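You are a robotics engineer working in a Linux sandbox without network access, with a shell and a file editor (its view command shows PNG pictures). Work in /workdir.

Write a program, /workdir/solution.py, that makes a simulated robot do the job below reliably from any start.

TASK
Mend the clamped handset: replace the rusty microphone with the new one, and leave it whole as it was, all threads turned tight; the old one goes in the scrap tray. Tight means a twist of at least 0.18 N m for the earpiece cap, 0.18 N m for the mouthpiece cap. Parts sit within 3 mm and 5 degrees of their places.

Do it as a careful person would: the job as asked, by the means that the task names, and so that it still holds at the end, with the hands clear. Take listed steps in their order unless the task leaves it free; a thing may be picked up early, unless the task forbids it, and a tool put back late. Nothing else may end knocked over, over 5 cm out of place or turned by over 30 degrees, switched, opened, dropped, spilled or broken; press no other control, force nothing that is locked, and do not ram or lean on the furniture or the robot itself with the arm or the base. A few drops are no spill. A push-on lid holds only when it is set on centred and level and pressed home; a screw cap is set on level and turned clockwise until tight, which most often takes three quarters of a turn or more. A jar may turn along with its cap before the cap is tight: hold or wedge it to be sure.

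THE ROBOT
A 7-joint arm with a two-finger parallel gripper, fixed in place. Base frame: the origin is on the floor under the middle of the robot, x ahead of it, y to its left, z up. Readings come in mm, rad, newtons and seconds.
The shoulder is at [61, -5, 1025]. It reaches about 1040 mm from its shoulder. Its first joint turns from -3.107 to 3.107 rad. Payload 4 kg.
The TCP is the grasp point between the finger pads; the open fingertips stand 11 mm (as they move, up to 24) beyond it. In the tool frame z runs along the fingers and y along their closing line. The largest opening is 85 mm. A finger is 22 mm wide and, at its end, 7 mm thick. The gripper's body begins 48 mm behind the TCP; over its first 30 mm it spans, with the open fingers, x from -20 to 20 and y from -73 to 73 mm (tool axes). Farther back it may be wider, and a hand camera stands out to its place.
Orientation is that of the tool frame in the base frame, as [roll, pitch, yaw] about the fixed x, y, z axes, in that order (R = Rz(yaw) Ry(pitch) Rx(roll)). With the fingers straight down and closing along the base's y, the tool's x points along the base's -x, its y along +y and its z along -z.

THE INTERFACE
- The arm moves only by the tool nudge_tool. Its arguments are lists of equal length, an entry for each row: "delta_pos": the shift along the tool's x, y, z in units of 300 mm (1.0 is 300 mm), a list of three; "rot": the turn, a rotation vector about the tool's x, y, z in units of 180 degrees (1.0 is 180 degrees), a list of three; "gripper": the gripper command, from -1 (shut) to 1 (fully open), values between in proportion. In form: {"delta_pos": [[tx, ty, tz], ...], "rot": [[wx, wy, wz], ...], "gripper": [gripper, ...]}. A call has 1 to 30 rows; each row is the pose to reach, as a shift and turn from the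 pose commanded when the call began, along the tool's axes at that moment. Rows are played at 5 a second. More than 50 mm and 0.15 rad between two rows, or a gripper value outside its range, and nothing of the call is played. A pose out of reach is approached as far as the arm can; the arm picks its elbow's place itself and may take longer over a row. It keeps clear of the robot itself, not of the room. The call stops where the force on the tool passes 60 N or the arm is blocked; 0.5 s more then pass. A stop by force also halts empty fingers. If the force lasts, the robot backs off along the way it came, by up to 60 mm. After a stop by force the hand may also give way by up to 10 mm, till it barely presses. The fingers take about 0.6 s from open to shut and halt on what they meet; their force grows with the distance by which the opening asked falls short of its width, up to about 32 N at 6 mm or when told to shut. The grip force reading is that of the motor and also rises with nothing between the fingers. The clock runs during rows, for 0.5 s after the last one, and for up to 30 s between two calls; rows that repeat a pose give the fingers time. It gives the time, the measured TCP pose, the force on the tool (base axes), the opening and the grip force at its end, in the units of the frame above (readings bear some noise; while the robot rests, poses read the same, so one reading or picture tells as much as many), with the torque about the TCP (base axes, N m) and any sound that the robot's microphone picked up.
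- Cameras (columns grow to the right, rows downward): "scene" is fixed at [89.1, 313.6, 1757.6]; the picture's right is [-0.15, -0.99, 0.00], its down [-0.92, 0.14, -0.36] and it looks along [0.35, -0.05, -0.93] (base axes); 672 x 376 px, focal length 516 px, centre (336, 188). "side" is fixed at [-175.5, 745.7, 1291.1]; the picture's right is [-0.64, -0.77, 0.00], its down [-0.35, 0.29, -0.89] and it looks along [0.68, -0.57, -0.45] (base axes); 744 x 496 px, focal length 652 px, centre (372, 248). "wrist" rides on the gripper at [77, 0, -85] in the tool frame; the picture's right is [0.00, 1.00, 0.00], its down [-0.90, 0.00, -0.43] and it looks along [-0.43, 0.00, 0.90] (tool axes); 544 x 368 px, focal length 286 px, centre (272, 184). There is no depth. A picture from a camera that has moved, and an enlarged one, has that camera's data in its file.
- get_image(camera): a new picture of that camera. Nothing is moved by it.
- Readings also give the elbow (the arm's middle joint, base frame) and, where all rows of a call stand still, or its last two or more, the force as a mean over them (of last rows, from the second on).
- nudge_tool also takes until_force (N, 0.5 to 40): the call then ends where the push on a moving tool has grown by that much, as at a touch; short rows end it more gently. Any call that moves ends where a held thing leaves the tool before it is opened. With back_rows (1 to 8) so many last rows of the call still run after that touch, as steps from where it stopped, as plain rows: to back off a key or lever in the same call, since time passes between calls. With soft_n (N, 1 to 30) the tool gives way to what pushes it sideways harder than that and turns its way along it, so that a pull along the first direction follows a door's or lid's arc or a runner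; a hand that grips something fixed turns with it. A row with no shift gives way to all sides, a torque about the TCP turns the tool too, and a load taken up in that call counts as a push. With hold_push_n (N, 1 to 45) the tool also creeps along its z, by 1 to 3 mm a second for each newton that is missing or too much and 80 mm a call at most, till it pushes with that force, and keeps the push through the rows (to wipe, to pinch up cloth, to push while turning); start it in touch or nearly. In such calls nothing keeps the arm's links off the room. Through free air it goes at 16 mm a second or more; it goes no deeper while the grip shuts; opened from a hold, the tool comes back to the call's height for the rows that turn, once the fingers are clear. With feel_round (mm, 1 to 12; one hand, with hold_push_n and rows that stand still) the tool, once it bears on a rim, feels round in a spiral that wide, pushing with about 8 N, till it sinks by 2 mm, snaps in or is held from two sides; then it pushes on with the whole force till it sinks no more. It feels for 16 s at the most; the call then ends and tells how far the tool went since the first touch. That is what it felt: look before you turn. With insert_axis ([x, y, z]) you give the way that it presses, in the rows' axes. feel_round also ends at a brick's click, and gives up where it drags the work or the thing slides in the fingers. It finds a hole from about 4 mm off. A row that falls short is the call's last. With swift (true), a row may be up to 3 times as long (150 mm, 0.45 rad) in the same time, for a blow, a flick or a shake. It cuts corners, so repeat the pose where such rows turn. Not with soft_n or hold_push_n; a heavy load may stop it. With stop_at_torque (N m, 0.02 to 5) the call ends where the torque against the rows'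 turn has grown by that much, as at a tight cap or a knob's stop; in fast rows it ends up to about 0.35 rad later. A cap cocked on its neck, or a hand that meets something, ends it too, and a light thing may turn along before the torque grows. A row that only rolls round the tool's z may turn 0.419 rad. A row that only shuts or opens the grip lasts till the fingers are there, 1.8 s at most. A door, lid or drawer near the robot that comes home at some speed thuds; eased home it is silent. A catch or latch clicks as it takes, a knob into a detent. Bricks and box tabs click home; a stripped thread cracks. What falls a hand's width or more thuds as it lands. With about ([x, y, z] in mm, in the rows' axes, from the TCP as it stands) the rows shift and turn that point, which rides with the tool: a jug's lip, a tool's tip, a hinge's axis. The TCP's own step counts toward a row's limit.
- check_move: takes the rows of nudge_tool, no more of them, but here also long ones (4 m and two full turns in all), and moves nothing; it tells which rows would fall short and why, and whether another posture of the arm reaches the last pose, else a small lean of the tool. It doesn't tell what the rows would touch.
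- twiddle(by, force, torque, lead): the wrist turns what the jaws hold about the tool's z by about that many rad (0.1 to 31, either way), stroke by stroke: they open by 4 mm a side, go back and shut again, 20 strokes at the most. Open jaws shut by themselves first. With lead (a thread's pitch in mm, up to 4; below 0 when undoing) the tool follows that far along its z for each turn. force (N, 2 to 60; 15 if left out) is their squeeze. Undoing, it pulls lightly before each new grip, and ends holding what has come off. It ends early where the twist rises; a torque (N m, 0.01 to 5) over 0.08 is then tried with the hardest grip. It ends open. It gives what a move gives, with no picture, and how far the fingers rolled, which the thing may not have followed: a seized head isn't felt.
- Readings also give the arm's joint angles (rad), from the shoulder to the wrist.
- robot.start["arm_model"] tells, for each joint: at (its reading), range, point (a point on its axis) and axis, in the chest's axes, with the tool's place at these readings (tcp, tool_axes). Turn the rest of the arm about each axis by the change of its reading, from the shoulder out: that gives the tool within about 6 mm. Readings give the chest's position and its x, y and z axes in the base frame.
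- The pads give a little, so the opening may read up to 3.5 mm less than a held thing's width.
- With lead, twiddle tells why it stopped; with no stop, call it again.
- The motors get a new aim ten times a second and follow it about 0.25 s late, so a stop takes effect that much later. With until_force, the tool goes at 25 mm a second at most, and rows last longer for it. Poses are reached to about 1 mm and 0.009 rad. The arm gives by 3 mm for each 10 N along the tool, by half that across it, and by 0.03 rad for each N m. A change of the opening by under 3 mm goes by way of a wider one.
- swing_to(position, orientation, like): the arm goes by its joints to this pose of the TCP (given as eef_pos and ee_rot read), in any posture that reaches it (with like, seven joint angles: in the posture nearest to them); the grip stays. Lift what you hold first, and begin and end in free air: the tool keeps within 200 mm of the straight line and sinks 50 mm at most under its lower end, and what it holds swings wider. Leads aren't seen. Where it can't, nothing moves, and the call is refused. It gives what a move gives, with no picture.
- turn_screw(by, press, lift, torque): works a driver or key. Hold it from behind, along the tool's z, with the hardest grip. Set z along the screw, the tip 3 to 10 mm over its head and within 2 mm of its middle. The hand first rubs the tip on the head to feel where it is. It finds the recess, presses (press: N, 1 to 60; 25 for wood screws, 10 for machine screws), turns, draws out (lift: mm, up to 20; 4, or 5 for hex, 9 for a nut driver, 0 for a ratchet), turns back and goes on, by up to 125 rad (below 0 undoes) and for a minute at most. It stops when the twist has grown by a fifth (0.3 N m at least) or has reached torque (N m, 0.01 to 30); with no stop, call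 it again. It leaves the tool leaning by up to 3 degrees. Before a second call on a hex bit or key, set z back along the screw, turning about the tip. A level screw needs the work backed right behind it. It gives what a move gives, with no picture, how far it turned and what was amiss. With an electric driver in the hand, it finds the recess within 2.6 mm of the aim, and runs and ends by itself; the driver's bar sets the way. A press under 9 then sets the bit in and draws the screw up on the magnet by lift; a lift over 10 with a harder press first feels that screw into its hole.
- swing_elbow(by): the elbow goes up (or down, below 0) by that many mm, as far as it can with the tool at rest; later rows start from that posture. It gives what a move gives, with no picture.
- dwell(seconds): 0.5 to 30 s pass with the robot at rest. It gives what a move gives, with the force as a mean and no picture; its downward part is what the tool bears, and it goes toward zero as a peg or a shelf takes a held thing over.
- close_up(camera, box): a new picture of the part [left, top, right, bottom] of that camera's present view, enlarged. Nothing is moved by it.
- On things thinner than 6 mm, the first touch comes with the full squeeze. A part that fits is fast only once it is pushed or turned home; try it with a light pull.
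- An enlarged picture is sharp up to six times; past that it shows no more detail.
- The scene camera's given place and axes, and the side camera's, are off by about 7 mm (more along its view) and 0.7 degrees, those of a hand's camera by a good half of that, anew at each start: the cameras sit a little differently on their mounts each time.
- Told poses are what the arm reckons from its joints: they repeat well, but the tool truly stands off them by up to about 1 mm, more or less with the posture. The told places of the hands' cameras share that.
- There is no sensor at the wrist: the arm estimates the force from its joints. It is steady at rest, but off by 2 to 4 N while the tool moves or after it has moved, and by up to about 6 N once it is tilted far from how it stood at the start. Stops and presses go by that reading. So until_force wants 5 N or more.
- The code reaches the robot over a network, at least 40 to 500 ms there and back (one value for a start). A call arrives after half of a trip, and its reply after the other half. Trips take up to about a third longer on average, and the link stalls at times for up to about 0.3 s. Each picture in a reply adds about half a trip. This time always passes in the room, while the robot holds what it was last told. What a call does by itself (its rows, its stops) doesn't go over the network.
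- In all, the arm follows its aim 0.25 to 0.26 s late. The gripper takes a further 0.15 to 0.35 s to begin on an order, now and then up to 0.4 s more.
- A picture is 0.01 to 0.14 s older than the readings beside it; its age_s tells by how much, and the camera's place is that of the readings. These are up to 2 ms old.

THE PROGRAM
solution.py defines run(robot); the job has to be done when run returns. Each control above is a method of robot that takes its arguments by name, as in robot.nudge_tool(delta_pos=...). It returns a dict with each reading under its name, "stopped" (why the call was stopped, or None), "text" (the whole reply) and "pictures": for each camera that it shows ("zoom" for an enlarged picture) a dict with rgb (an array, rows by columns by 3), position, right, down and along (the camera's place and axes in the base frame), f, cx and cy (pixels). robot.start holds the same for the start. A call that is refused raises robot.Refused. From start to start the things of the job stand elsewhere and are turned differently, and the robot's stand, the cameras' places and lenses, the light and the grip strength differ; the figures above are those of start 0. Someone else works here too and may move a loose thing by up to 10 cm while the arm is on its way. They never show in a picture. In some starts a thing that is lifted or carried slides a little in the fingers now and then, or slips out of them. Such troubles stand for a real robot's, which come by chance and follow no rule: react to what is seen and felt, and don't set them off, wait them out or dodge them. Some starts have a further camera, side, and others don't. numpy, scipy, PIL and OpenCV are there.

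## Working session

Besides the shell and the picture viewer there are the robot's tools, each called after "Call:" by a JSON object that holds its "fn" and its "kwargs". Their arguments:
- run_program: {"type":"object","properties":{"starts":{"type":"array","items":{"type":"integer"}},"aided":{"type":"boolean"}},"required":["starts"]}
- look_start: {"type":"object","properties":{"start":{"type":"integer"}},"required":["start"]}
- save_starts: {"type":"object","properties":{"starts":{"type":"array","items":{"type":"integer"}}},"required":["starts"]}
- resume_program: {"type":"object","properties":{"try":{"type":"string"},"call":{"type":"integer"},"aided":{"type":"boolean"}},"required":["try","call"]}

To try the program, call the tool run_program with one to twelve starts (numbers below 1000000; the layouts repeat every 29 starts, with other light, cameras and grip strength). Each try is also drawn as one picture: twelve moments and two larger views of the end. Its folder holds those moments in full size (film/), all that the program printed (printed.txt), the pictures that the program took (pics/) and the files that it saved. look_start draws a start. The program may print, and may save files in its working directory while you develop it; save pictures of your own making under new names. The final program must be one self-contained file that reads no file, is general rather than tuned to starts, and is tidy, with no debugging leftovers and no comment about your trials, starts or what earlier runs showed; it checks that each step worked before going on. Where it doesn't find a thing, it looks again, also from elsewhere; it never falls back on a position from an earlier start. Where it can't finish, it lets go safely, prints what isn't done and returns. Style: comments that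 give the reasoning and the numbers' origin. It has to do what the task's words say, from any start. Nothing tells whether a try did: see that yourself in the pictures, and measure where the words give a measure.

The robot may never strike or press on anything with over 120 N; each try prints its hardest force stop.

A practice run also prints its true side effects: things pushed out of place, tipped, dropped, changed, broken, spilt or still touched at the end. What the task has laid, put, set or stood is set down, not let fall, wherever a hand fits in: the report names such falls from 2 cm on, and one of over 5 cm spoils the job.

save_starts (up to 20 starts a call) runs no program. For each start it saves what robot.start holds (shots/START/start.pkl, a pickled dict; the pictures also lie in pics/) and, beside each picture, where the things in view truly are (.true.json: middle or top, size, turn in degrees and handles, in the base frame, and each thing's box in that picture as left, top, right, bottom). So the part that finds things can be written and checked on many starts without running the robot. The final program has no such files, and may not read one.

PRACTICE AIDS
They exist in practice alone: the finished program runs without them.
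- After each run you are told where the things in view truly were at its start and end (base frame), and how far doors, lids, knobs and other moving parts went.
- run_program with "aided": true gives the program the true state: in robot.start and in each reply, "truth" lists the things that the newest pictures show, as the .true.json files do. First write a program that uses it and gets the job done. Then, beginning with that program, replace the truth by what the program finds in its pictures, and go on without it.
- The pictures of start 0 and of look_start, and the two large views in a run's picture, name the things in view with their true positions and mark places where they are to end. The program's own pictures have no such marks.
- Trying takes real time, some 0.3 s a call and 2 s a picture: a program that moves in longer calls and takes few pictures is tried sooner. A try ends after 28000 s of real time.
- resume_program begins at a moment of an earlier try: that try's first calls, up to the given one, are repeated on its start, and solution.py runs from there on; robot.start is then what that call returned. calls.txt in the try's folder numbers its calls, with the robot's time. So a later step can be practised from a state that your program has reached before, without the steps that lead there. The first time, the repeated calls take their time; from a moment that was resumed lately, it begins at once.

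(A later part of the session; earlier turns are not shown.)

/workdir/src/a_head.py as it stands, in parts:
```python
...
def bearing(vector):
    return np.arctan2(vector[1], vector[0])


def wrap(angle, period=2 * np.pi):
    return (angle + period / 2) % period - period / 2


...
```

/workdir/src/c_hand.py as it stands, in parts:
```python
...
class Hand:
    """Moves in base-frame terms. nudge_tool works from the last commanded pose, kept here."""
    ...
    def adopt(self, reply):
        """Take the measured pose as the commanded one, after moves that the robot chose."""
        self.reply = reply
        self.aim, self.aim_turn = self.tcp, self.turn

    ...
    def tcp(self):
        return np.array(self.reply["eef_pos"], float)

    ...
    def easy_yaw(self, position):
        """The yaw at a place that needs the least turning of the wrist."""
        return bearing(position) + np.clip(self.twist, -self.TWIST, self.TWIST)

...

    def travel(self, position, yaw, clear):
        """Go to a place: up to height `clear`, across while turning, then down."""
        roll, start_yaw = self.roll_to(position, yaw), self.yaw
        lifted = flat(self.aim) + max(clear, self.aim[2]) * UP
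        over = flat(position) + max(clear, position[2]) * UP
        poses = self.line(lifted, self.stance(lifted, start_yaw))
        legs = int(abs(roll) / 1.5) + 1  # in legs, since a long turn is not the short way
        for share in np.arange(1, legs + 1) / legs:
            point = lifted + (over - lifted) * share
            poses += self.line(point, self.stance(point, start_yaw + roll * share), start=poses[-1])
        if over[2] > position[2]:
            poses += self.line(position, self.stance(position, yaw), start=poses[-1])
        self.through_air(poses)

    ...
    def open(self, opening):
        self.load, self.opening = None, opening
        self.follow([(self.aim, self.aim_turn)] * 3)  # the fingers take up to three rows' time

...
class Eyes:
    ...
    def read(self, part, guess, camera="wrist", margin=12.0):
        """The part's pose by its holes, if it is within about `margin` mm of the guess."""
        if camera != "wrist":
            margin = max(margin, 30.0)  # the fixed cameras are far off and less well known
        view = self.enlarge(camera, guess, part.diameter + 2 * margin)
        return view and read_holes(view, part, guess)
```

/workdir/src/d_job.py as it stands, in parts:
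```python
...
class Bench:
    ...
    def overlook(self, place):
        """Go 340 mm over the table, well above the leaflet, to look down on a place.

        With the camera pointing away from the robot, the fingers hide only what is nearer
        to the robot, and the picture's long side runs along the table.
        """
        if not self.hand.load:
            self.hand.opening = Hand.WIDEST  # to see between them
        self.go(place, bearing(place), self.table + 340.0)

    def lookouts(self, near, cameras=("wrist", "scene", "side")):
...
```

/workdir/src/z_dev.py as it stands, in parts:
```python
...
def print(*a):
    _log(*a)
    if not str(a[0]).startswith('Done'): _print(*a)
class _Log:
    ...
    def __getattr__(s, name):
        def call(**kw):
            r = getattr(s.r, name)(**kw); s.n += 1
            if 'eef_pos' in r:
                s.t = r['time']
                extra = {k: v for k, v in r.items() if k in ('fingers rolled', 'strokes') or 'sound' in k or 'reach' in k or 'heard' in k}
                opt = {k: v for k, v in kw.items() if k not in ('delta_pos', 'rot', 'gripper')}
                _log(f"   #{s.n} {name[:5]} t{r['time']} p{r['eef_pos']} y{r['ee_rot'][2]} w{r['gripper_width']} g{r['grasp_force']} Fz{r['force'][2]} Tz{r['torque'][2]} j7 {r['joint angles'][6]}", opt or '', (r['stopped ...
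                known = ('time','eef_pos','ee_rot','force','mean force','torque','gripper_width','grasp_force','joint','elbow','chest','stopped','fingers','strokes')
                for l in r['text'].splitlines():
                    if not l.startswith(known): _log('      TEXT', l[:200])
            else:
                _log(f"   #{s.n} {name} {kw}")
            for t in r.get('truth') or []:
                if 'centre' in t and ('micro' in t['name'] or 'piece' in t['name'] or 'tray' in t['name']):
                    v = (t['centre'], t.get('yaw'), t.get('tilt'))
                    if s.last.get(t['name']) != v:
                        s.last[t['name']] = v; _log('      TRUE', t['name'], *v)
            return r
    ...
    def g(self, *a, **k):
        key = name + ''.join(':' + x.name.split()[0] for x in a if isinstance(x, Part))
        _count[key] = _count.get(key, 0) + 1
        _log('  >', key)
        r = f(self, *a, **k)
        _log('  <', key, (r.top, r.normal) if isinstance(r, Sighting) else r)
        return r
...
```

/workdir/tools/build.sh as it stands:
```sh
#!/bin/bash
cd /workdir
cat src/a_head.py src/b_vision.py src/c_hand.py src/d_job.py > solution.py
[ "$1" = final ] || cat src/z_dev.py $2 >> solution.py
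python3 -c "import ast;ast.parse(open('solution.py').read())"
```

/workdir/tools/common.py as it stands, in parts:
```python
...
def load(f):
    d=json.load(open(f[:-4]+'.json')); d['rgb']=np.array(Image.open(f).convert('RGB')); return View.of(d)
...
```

Call:
{"fn": "save_starts", "kwargs": {"starts": [200,201,202,203,204,205,206,207,208,209,210,211,212,213,214,215,216,217,218,219]}}

```text
shots/200: start.pkl, pics/000_scene.true.json, pics/000_wrist.true.json, pics/000_side.true.json
shots/201: start.pkl, pics/000_scene.true.json, pics/000_wrist.true.json, pics/000_side.true.json
shots/202: start.pkl, pics/000_scene.true.json, pics/000_wrist.true.json, pics/000_side.true.json
shots/203: start.pkl, pics/000_scene.true.json, pics/000_wrist.true.json, pics/000_side.true.json
shots/204: start.pkl, pics/000_scene.true.json, pics/000_wrist.true.json, pics/000_side.true.json
shots/205: start.pkl, pics/000_scene.true.json, pics/000_wrist.true.json, pics/000_side.true.json
shots/206: start.pkl, pics/000_scene.true.json, pics/000_wrist.true.json, pics/000_side.true.json
shots/207: start.pkl, pics/000_scene.true.json, pics/000_wrist.true.json, pics/000_side.true.json
shots/208: start.pkl, pics/000_scene.true.json, pics/000_wrist.true.json, pics/000_side.true.json
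shots/209: start.pkl, pics/000_scene.true.json, pics/000_wrist.true.json, pics/000_side.true.json
shots/210: start.pkl, pics/000_scene.true.json, pics/000_wrist.true.json, pics/000_side.true.json
shots/211: start.pkl, pics/000_scene.true.json, pics/000_wrist.true.json, pics/000_side.true.json
shots/212: start.pkl, pics/000_scene.true.json, pics/000_wrist.true.json, pics/000_side.true.json
shots/213: start.pkl, pics/000_scene.true.json, pics/000_wrist.true.json, pics/000_side.true.json
shots/214: start.pkl, pics/000_scene.true.json, pics/000_wrist.true.json, pics/000_side.true.json
shots/215: start.pkl, pics/000_scene.true.json, pics/000_wrist.true.json, pics/000_side.true.json
shots/216: start.pkl, pics/000_scene.true.json, pics/000_wrist.true.json, pics/000_side.true.json
shots/217: start.pkl, pics/000_scene.true.json, pics/000_wrist.true.json, pics/000_side.true.json
shots/218: start.pkl, pics/000_scene.true.json, pics/000_wrist.true.json, pics/000_side.true.json
shots/219: start.pkl, pics/000_scene.true.json, pics/000_wrist.true.json, pics/000_side.true.json
```

Call:
{"fn": "save_starts", "kwargs": {"starts": [220,221,222,223,224,225,226,227,228,229,230,231,232,233,234,235,236,237,238,239]}}

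```text
shots/220: start.pkl, pics/000_scene.true.json, pics/000_wrist.true.json, pics/000_side.true.json
shots/221: start.pkl, pics/000_scene.true.json, pics/000_wrist.true.json, pics/000_side.true.json
shots/222: start.pkl, pics/000_scene.true.json, pics/000_wrist.true.json, pics/000_side.true.json
shots/223: start.pkl, pics/000_scene.true.json, pics/000_wrist.true.json, pics/000_side.true.json
shots/224: start.pkl, pics/000_scene.true.json, pics/000_wrist.true.json, pics/000_side.true.json
shots/225: start.pkl, pics/000_scene.true.json, pics/000_wrist.true.json, pics/000_side.true.json
shots/226: start.pkl, pics/000_scene.true.json, pics/000_wrist.true.json, pics/000_side.true.json
shots/227: start.pkl, pics/000_scene.true.json, pics/000_wrist.true.json, pics/000_side.true.json
shots/228: start.pkl, pics/000_scene.true.json, pics/000_wrist.true.json, pics/000_side.true.json
shots/229: start.pkl, pics/000_scene.true.json, pics/000_wrist.true.json, pics/000_side.true.json
shots/230: start.pkl, pics/000_scene.true.json, pics/000_wrist.true.json, pics/000_side.true.json
shots/231: start.pkl, pics/000_scene.true.json, pics/000_wrist.true.json, pics/000_side.true.json
shots/232: start.pkl, pics/000_scene.true.json, pics/000_wrist.true.json, pics/000_side.true.json
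shots/233: start.pkl, pics/000_scene.true.json, pics/000_wrist.true.json, pics/000_side.true.json
shots/234: start.pkl, pics/000_scene.true.json, pics/000_wrist.true.json, pics/000_side.true.json
shots/235: start.pkl, pics/000_scene.true.json, pics/000_wrist.true.json, pics/000_side.true.json
shots/236: start.pkl, pics/000_scene.true.json, pics/000_wrist.true.json, pics/000_side.true.json
shots/237: start.pkl, pics/000_scene.true.json, pics/000_wrist.true.json, pics/000_side.true.json
shots/238: start.pkl, pics/000_scene.true.json, pics/000_wrist.true.json, pics/000_side.true.json
shots/239: start.pkl, pics/000_scene.true.json, pics/000_wrist.true.json, pics/000_side.true.json
```

Call:
{"fn": "save_starts", "kwargs": {"starts": [240,241,242,243,244,245,246,247,248,249,250,251,252,253,254,255,256,257,258,259]}}

```text
shots/240: start.pkl, pics/000_scene.true.json, pics/000_wrist.true.json, pics/000_side.true.json
shots/241: start.pkl, pics/000_scene.true.json, pics/000_wrist.true.json, pics/000_side.true.json
shots/242: start.pkl, pics/000_scene.true.json, pics/000_wrist.true.json, pics/000_side.true.json
shots/243: start.pkl, pics/000_scene.true.json, pics/000_wrist.true.json, pics/000_side.true.json
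shots/244: start.pkl, pics/000_scene.true.json, pics/000_wrist.true.json, pics/000_side.true.json
shots/245: start.pkl, pics/000_scene.true.json, pics/000_wrist.true.json, pics/000_side.true.json
shots/246: start.pkl, pics/000_scene.true.json, pics/000_wrist.true.json, pics/000_side.true.json
shots/247: start.pkl, pics/000_scene.true.json, pics/000_wrist.true.json, pics/000_side.true.json
shots/248: start.pkl, pics/000_scene.true.json, pics/000_wrist.true.json, pics/000_side.true.json
shots/249: start.pkl, pics/000_scene.true.json, pics/000_wrist.true.json, pics/000_side.true.json
shots/250: start.pkl, pics/000_scene.true.json, pics/000_wrist.true.json, pics/000_side.true.json
shots/251: start.pkl, pics/000_scene.true.json, pics/000_wrist.true.json, pics/000_side.true.json
shots/252: start.pkl, pics/000_scene.true.json, pics/000_wrist.true.json, pics/000_side.true.json
shots/253: start.pkl, pics/000_scene.true.json, pics/000_wrist.true.json, pics/000_side.true.json
shots/254: start.pkl, pics/000_scene.true.json, pics/000_wrist.true.json, pics/000_side.true.json
shots/255: start.pkl, pics/000_scene.true.json, pics/000_wrist.true.json, pics/000_side.true.json
shots/256: start.pkl, pics/000_scene.true.json, pics/000_wrist.true.json, pics/000_side.true.json
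shots/257: start.pkl, pics/000_scene.true.json, pics/000_wrist.true.json, pics/000_side.true.json
shots/258: start.pkl, pics/000_scene.true.json, pics/000_wrist.true.json, pics/000_side.true.json
shots/259: start.pkl, pics/000_scene.true.json, pics/000_wrist.true.json, pics/000_side.true.json
```

```bash
cd /workdir && cat > tools/post.py <<'EOF'
import pickle, glob, numpy as np
np.set_printoptions(precision=2, suppress=True, linewidth=200)
A=[];P=[]
for f in sorted(glob.glob('shots/*/start.pkl'), key=lambda f:int(f.split('/')[1])):
    s=pickle.load(open(f,'rb')); q=np.array(s['joint angles']); A.append(q); P.append([*s['eef_pos'],*s['ee_rot'],s['chest position'][2],s['gripper_width']])
    if q[1]<0.1 or abs(q[2])>1.2 or q[5]<0.8 or abs(q[4])>0.6 or abs(q[6])>2.9: print(f.split('/')[1], q, np.round(s['eef_pos']), np.round(s['elbow']))
A=np.array(A);P=np.abs(np.array(P));print(len(A),A.min(0),A.max(0));print(P.min(0),P.max(0))
EOF
python3 tools/post.py
```

```text
4 [-0.65  0.41 -1.32  1.45  0.4   1.58  2.49] [ 430.   88. 1109.] [ 184. -106. 1413.]
21 [ 1.2   0.09 -0.    1.58  0.    1.47  1.94] [ 184.  328. 1102.] [  79.   34. 1444.]
32 [ 2.23 -0.79  1.35  1.54  0.78  1.75  2.34] [ 460.   -1. 1077.] [ 247. -225. 1327.]
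113 [ 2.09 -0.76  1.39  1.56  0.75  1.7   2.49] [ 458.  -49. 1070.] [ 212. -241. 1334.]
205 [ 2.17 -0.72  1.4   1.51  0.72  1.73  2.45] [ 460.  -18. 1090.] [ 223. -219. 1345.]
212 [-0.79  0.62 -1.55  1.43  0.62  1.67  2.45] [ 459.   25. 1097.] [ 221. -178. 1371.]
251 [ 2.16 -0.87  1.33  1.65  0.85  1.7   2.34] [ 459.  -33. 1036.] [ 245. -260. 1300.]
255 [-0.71  0.52 -1.45  1.41  0.52  1.64  2.46] [ 448.   61. 1110.] [ 208. -141. 1393.]
101 [-0.79 -0.87 -1.55  1.2  -0.32  1.19 -2.83] [2.23 0.62 1.4  1.76 0.85 1.75 2.73]
[  38.1     1.2  1000.4     3.14    0.      3.14 1024.6    85.  ] [ 535.5   454.8  1110.3     3.14    0.      3.14 1025.     85.3 ]
```

```bash
cd /workdir && python3 - <<'EOF'
p='src/c_hand.py'; s=open(p).read()
old='''    def travel(self, position, yaw, clear):'''
new='''    def straighten(self):
        """Swing into the plain posture, the shoulder facing the hand and the elbow up.

        With the shoulder turned well away, the first joint could run into its end later on.
        The hand stays about where it is, which must be in free air.
        """
        joints, toward = self.reply["joint angles"], bearing(self.tcp)
        if abs(joints[0] - toward) > 0.7:
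            yaw = self.easy_yaw(self.tcp)
            self.adopt(self.robot.swing_to(
                position=self.tcp.tolist(), orientation=[np.pi, 0.0, wrap(yaw)],
                like=[toward, abs(joints[1]), 0.0, joints[3], 0.0, joints[5], yaw - toward]))

    def travel(self, position, yaw, clear):'''
assert s.count(old)==1; open(p,'w').write(s.replace(old,new))
p='src/d_job.py'; s=open(p).read()
old='''        hand.opening = Hand.WIDEST
        bench.measure_mouthpiece'''
new='''        hand.opening = Hand.WIDEST
        hand.straighten()
        bench.measure_mouthpiece'''
assert s.count(old)==1; open(p,'w').write(s.replace(old,new))
p='src/z_dev.py'; s=open(p).read()
s=s.replace("j7 {r['joint angles'][6]}","q{np.round(r['joint angles'], 1)}")
open(p,'w').write(s)
EOF
tools/build.sh dev
```

```text
(no output)
```

Call:
{"fn": "run_program", "kwargs": {"starts": [113,32,205,251,212,255], "aided": true}}

```text
start 113: the program ran to its end; ended at 330 s after 151 calls; force stops 0; side effects: none; picture: runs/035_start113/film.png
truly, at the start (base frame, mm): new microphone middle [612.0, 102.0, 749.0], turned 27.0 degrees; earpiece cap middle [477.0, 343.0, 802.0], turned -45.0 degrees; mouthpiece cap middle [583.0, 237.0, 803.0], turned -45.0 degrees; scrap tray top [414.0, 196.0, 744.0], turned 168.0 degrees; scrap tray middle [414.0, 196.0, 755.0], turned -12.0 degrees
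truly, at the end (base frame, mm): new microphone middle [584.0, 237.0, 802.0], turned 40.0 degrees; earpiece cap middle [477.0, 343.0, 802.0], turned -49.0 degrees; mouthpiece cap middle [583.0, 237.0, 803.0], turned -18.0 degrees; rusty microphone middle [416.0, 197.0, 753.0], turned -39.0 degrees; scrap tray top [415.0, 196.0, 744.0], turned 168.0 degrees; scrap tray middle [415.0, 196.0, 755.0], turned -12.0 degrees; handset leaflet middle [733.0, 504.0, 873.0], turned -34.0 degrees; pocket router middle [342.0, 632.0, 768.0], turned -45.0 degrees; blue plug middle [260.0, 560.0, 744.0], turned -45.0 degrees; television power button middle [725.0, 654.0, 1060.0], slid to -0.0 (shut 0.0, open 2.0); blue lead middle [158.0, 497.0, 742.0]; blue plug middle [220.0, 599.0, 744.0], turned -45.0 degrees
truly, parts that move: television power button slides from 0 (shut) to 2 (open) mm: -0 at the start, -0 to -0 on the way, -0 at the end
t=329.8 calls=151 overlook=2 find_tray=1 search:new=1 parking_spot=2 locate:mouthpiece=7 pick_up:mouthpiece=2 lower=4 locate:rusty=2 find_rust=2 pick_up:rusty=1 locate:new=2 pick_up:new=1 tighten:mouthpiece=1 tighten:earpiece=1 locate:earpiece=2

start 32: the program ran to its end; ended at 328 s after 147 calls; force stops 0; side effects: none; picture: runs/035_start32/film.png
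truly, at the start (base frame, mm): new microphone middle [549.0, 242.0, 749.0], turned 70.0 degrees; earpiece cap middle [407.0, 484.0, 802.0], turned -45.0 degrees; mouthpiece cap middle [513.0, 378.0, 803.0], turned -45.0 degrees; scrap tray top [350.0, 335.0, 744.0], turned 33.0 degrees
truly, at the end (base frame, mm): new microphone middle [513.0, 378.0, 802.0], turned 83.0 degrees; earpiece cap middle [407.0, 484.0, 802.0], turned -54.0 degrees; mouthpiece cap middle [513.0, 378.0, 803.0], turned -48.0 degrees; rusty microphone middle [351.0, 335.0, 753.0], turned -45.0 degrees; scrap tray top [350.0, 335.0, 744.0], turned 33.0 degrees; handset leaflet middle [555.0, 648.0, 873.0], turned -33.0 degrees; scrap tray middle [350.0, 335.0, 755.0], turned -147.0 degrees; pocket router middle [272.0, 774.0, 768.0], turned -45.0 degrees; blue plug middle [189.0, 701.0, 744.0], turned -45.0 degrees; blue lead middle [87.0, 639.0, 742.0]; blue plug middle [150.0, 741.0, 744.0], turned -45.0 degrees
t=328.2 calls=147 overlook=2 find_tray=1 search:new=1 parking_spot=2 locate:mouthpiece=7 pick_up:mouthpiece=2 lower=4 locate:rusty=2 find_rust=2 pick_up:rusty=1 locate:new=2 pick_up:new=1 tighten:mouthpiece=1 tighten:earpiece=1 locate:earpiece=2

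start 205: the program ran to its end; ended at 385 s after 179 calls; force stops 0; side effects: none; picture: runs/035_start205/film.png
truly, at the start (base frame, mm): new microphone middle [506.0, 419.0, 749.0], turned -170.0 degrees; earpiece cap middle [407.0, 414.0, 802.0], turned -45.0 degrees; mouthpiece cap middle [513.0, 308.0, 803.0], turned -45.0 degrees; scrap tray top [417.0, 196.0, 744.0], turned 111.0 degrees; scrap tray middle [417.0, 196.0, 755.0], turned -69.0 degrees
truly, at the end (base frame, mm): new microphone middle [513.0, 308.0, 802.0], turned -178.0 degrees; earpiece cap middle [407.0, 414.0, 802.0], turned -45.0 degrees; mouthpiece cap middle [513.0, 308.0, 803.0], turned -25.0 degrees; rusty microphone middle [417.0, 195.0, 753.0], turned -45.0 degrees; scrap tray top [417.0, 196.0, 744.0], turned 111.0 degrees; handset leaflet middle [595.0, 539.0, 873.0], turned -42.0 degrees; scrap tray middle [417.0, 196.0, 755.0], turned -69.0 degrees; pocket router middle [272.0, 703.0, 768.0], turned -45.0 degrees; blue plug middle [189.0, 631.0, 744.0], turned -45.0 degrees; television power button middle [655.0, 725.0, 1060.0], slid to -0.0 (shut 0.0, open 2.0); blue lead middle [87.0, 568.0, 742.0]; blue plug middle [150.0, 670.0, 744.0], turned -45.0 degrees
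truly, parts that move: television power button slides from 0 (shut) to 2 (open) mm: -0 at the start, -0 to -0 on the way, -0 at the end
t=385.0 calls=179 overlook=3 find_tray=1 search:new=1 parking_spot=2 locate:mouthpiece=7 pick_up:mouthpiece=2 lower=4 locate:rusty=2 find_rust=2 pick_up:rusty=1 locate:new=2 pick_up:new=1 tighten:mouthpiece=1 tighten:earpiece=1 locate:earpiece=2

start 251: the program ran to its end; ended at 354 s after 169 calls; force stops 0; side effects: none; picture: runs/035_start251/film.png
truly, at the start (base frame, mm): new microphone middle [494.0, 170.0, 749.0], turned 21.0 degrees; earpiece cap middle [442.0, 378.0, 802.0], turned -45.0 degrees; mouthpiece cap middle [548.0, 272.0, 803.0], turned -45.0 degrees; scrap tray top [355.0, 256.0, 744.0], turned 21.0 degrees; scrap tray middle [355.0, 256.0, 755.0], turned -159.0 degrees
truly, at the end (base frame, mm): new microphone middle [548.0, 272.0, 802.0], turned 33.0 degrees; earpiece cap middle [442.0, 378.0, 802.0], turned -48.0 degrees; mouthpiece cap middle [548.0, 272.0, 803.0], turned -8.0 degrees; rusty microphone middle [356.0, 255.0, 753.0], turned -45.0 degrees; scrap tray top [355.0, 256.0, 744.0], turned 21.0 degrees; scrap tray middle [355.0, 256.0, 755.0], turned -159.0 degrees; handset leaflet middle [649.0, 607.0, 873.0], turned -48.0 degrees; pocket router middle [307.0, 668.0, 768.0], turned -45.0 degrees; blue plug middle [225.0, 595.0, 744.0], turned -45.0 degrees; television power button middle [690.0, 690.0, 1060.0], slid to -0.0 (shut 0.0, open 2.0); blue lead middle [122.0, 533.0, 742.0]; blue plug middle [185.0, 635.0, 744.0], turned -45.0 degrees
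truly, parts that move: television power button slides from 0 (shut) to 2 (open) mm: -0 at the start, -0 to -0 on the way, -0 at the end
t=353.8 calls=169 overlook=2 find_tray=1 search:new=2 parking_spot=2 locate:mouthpiece=7 pick_up:mouthpiece=2 lower=4 locate:rusty=2 find_rust=2 pick_up:rusty=1 locate:new=3 pick_up:new=2 tighten:mouthpiece=1 tighten:earpiece=1 locate:earpiece=2

start 212: the program ran to its end; ended at 384 s after 190 calls; force stops 0; side effects: none; picture: runs/035_start212/film.png
truly, at the start (base frame, mm): new microphone middle [335.0, 156.0, 749.0], turned 22.0 degrees; earpiece cap middle [407.0, 343.0, 802.0], turned -45.0 degrees; mouthpiece cap middle [513.0, 237.0, 803.0], turned -45.0 degrees; scrap tray top [227.0, 334.0, 744.0], turned 131.0 degrees
truly, at the end (base frame, mm): new microphone middle [512.0, 237.0, 802.0], turned 32.0 degrees; earpiece cap middle [407.0, 343.0, 802.0], turned -49.0 degrees; mouthpiece cap middle [513.0, 237.0, 803.0], turned 15.0 degrees; rusty microphone middle [226.0, 333.0, 753.0], turned -45.0 degrees; scrap tray top [227.0, 334.0, 744.0], turned 131.0 degrees; handset leaflet middle [603.0, 488.0, 873.0], turned -53.0 degrees; scrap tray middle [227.0, 334.0, 755.0], turned -49.0 degrees; pocket router middle [272.0, 632.0, 768.0], turned -45.0 degrees; blue plug middle [189.0, 560.0, 744.0], turned -45.0 degrees; television power button middle [655.0, 654.0, 1060.0], slid to -0.0 (shut 0.0, open 2.0); blue lead middle [87.0, 497.0, 742.0]; blue plug middle [150.0, 599.0, 744.0], turned -45.0 degrees
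truly, parts that move: television power button slides from 0 (shut) to 2 (open) mm: -0 at the start, -0 to -0 on the way, -0 at the end
The new microphone slipped out of the fingers; looking for it
t=383.8 calls=190 overlook=2 find_tray=1 search:new=2 parking_spot=2 locate:mouthpiece=8 pick_up:mouthpiece=3 lower=4 locate:rusty=2 find_rust=2 pick_up:rusty=1 locate:new=3 pick_up:new=2 search:mouthpiece=1 tighten:mouthpiece=1 tighten:earpiece=1 locate:earpiece=2

start 255: the program ran to its end; ended at 385 s after 150 calls; force stops 0; side effects: none; picture: runs/035_start255/film.png
truly, at the start (base frame, mm): new microphone middle [341.0, 449.0, 749.0], turned 115.0 degrees; earpiece cap middle [477.0, 414.0, 802.0], turned -45.0 degrees; mouthpiece cap middle [583.0, 308.0, 803.0], turned -45.0 degrees; scrap tray top [521.0, 167.0, 744.0], turned -59.0 degrees; scrap tray middle [521.0, 167.0, 755.0], turned 121.0 degrees
truly, at the end (base frame, mm): new microphone middle [584.0, 308.0, 802.0], turned 90.0 degrees; earpiece cap middle [477.0, 414.0, 802.0], turned -47.0 degrees; mouthpiece cap middle [583.0, 308.0, 803.0], turned -10.0 degrees; rusty microphone middle [521.0, 167.0, 753.0], turned -45.0 degrees; scrap tray top [521.0, 167.0, 744.0], turned -59.0 degrees; handset leaflet middle [704.0, 568.0, 873.0], turned -39.0 degrees; scrap tray middle [521.0, 167.0, 755.0], turned 121.0 degrees; pocket router middle [342.0, 703.0, 768.0], turned -45.0 degrees; blue plug middle [260.0, 631.0, 744.0], turned -45.0 degrees; television power button middle [725.0, 725.0, 1060.0], slid to -0.0 (shut 0.0, open 2.0); blue lead middle [158.0, 568.0, 742.0]; blue plug middle [220.0, 670.0, 744.0], turned -45.0 degrees
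truly, parts that move: television power button slides from 0 (shut) to 2 (open) mm: -0 at the start, -0 to -0 on the way, -0 at the end
t=384.6 calls=150 overlook=2 find_tray=1 search:new=1 parking_spot=2 locate:mouthpiece=7 pick_up:mouthpiece=2 lower=4 locate:rusty=2 find_rust=2 pick_up:rusty=1 locate:new=2 pick_up:new=1 tighten:mouthpiece=1 tighten:earpiece=1 locate:earpiece=2
```

```bash
cd /workdir; for s in 113 32 205 251 212 255; do grep -m2 -E "^ +#[0-9]+ (swing|nudge)" runs/035_start$s/log.txt | cut -c1-130; done; cat > tools/joints.py <<'EOF'
import sys, re, glob, numpy as np
np.set_printoptions(precision=1, suppress=True, linewidth=200)
Q=[]
for f in sys.argv[1:]:
    q=np.array([[float(x) for x in m.split()] for m in re.findall(r' q\[(.*?)\]',open(f).read())])
    if len(q): Q.append(q)
Q=np.vstack(Q); print(Q.min(0),Q.max(0))
EOF
python3 tools/joints.py runs/035_*/log.txt; grep -h -E "TEXT" runs/03[05]_*/log.txt | sed 's/[0-9.]\+/N/g' | cut -c1-110 | sort | uniq -c | sort -rn | head
```

```text
   #1 swing t7.5 p[457.5, -48.6, 1069.6] y2.745 w85.0 g0.2 Fz0.7 Tz-0.04 q[-0.6  0.3 -0.6  1.5  0.2  1.4  2.7] {'position': [457.5
   #6 nudge t11.0 p[568.6, 229.8, 985.3] y1.952 w85.0 g0.1 Fz0.1 Tz-0.12 q[ 0.2  0.7 -0.4  1.1  0.3  1.4  1.4]   
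   #1 swing t7.0 p[459.9, -1.0, 1077.3] y2.845 w85.1 g0.0 Fz1.7 Tz0.11 q[-0.2  0.2 -0.3  1.5  0.1  1.4  2.8] {'position': [459.9, 
   #5 nudge t10.8 p[496.7, 373.3, 956.8] y2.213 w85.1 g0.1 Fz1.3 Tz-0.02 q[ 0.6  0.7 -0.2  1.1  0.2  1.3  1.4]   
   #1 swing t6.9 p[460.1, -18.3, 1089.2] y2.81 w85.2 g0.0 Fz-0.1 Tz0.03 q[-0.2  0.2 -0.2  1.5  0.   1.4  2.8] {'position': [459.8,
   #6 nudge t12.1 p[509.8, 308.3, 969.1] y2.115 w85.2 g0.0 Fz-0.2 Tz0.05 q[ 0.5  0.6 -0.2  1.2  0.1  1.3  1.4]   
   #1 swing t7.5 p[458.9, -33.5, 1035.2] y2.775 w85.1 g0.0 Fz1.9 Tz0.07 q[-0.5  0.3 -0.6  1.6  0.2  1.3  2.7] {'position': [458.6,
   #5 nudge t11.2 p[537.0, 265.4, 985.6] y2.028 w85.1 g0.1 Fz-0.6 Tz0.07 q[ 0.3  0.6 -0.4  1.2  0.2  1.4  1.3]   
   #1 swing t3.8 p[459.1, 24.9, 1098.1] y2.901 w85.1 g0.2 Fz-1.0 Tz0.04 q[-0.2  0.2 -0.4  1.4  0.1  1.5  2.8] {'position': [459.1,
   #4 nudge t6.9 p[510.5, 236.1, 976.6] y2.004 w85.1 g0.0 Fz0.2 Tz0.02 q[ 0.4  0.5 -0.1  1.4  0.   1.2  1.5]   
   #1 swing t3.9 p[448.3, 60.8, 1109.9] y2.985 w85.3 g0.0 Fz-0.3 Tz-0.15 q[-0.1  0.2 -0.3  1.4  0.1  1.5  2.8] {'position': [448.3
   #4 nudge t8.3 p[581.7, 308.6, 975.0] y2.056 w85.3 g0.0 Fz1.5 Tz-0.1 q[ 0.5  0.8 -0.2  0.9  0.1  1.4  1.5]   
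[-0.6  0.2 -0.9  0.6 -0.5  0.3 -2.6] [1.2 1.  0.7 2.3 0.8 1.8 2.9]
      1       TEXT out of reach, approached as far as the arm can: row N (row N: joint N at its end (N is at the shoul
```

```bash
cd /workdir && cat > tools/extremes.py <<'EOF'
import pickle, glob, numpy as np, cv2
rows={}
for f in glob.glob('shots/*/start.pkl'):
    s=pickle.load(open(f,'rb')); n=int(f.split('/')[1]); r={}
    for cam in ('wrist','scene'):
        p=s['pictures'][cam]; im=p['rgb'].astype(np.float32); g=im.mean(2)
        logs=np.log(cv2.GaussianBlur(im,(0,0),.8)+4); b=logs.mean(2); t=logs[...,:2]-logs[...,1:]
        pale=(b>=np.median(b))&(np.abs(t).max(2)<.25); c=np.median(t[pale],0)
        hp=np.abs(cv2.Laplacian(g,cv2.CV_32F)); sm=np.hypot(*np.gradient(cv2.GaussianBlur(g,(0,0),2))); gr=np.hypot(*np.gradient(g)); e=sm>np.percentile(sm,97)
        r.update({cam+' bright':np.median(g[pale]),cam+' red':c[0],cam+' yellow':c[1],cam+' grain':np.median(hp[pale]/g[pale]),cam+' sharp':np.percentile(gr[e],90)/np.percentile(sm[e],90),cam+' f':p['f']})
    r['cams']=len(s['pictures']); r['scene z']=s['pictures']['scene']['position'][2]
    rows[n]=r
print(len(rows))
for k in r:
    o=sorted(rows,key=lambda n:rows[n][k]); f=lambda n:f'{n}:{rows[n][k]:.3g}'
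    print(k.ljust(13),*map(f,o[:3]),'| med %.3g |'%rows[o[len(o)//2]][k],*map(f,o[-3:]))
EOF
python3 tools/extremes.py
```

```text
101
wrist bright  208:58.3 11:61.3 205:80 | med 97.3 | 37:134 225:138 38:140
wrist red     236:-0.161 239:-0.098 6:-0.0911 | med -0.0232 | 250:0.0341 26:0.0465 113:0.0521
wrist yellow  236:-0.0623 6:-0.0082 228:-0.00298 | med 0.0787 | 15:0.157 209:0.157 242:0.171
wrist grain   9:0.0129 240:0.0136 38:0.0138 | med 0.0271 | 251:0.0571 35:0.0574 34:0.0615
wrist sharp   232:1.99 24:1.99 208:2.02 | med 2.68 | 210:3.82 3:3.89 209:4
wrist f       219:286 3:286 256:286 | med 286 | 247:286 241:286 34:286
scene bright  210:52.7 229:72.7 34:86.7 | med 112 | 253:151 4:157 239:166
scene red     239:-0.118 26:-0.098 14:-0.0839 | med -0.0187 | 23:0.0451 259:0.0563 15:0.0574
scene yellow  239:-0.0323 215:-0.026 6:-0.0188 | med 0.0629 | 18:0.138 23:0.141 13:0.164
scene grain   226:0.0125 21:0.0143 39:0.0145 | med 0.0268 | 228:0.0515 24:0.0518 12:0.0564
scene sharp   240:2.66 249:2.76 255:2.76 | med 3.58 | 31:4.59 7:4.77 235:4.93
scene f       223:320 20:326 210:347 | med 446 | 38:516 228:516 240:516
cams          219:3 3:3 256:3 | med 3 | 247:3 241:3 34:3
scene z       2:1.66e+03 202:1.66e+03 37:1.66e+03 | med 1.71e+03 | 3:2.07e+03 230:2.07e+03 244:2.07e+03/workdir/tools/extremes.py:10: RuntimeWarning: divide by zero encountered in divide
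  r.update({cam+' bright':np.median(g[pale]),cam+' red':c[0],cam+' yellow':c[1],cam+' grain':np.median(hp[pale]/g[pale]),cam+' sharp':np.percentile(gr[e],90)/np.percentile(sm[e],90),cam+' f':p['f']})
```

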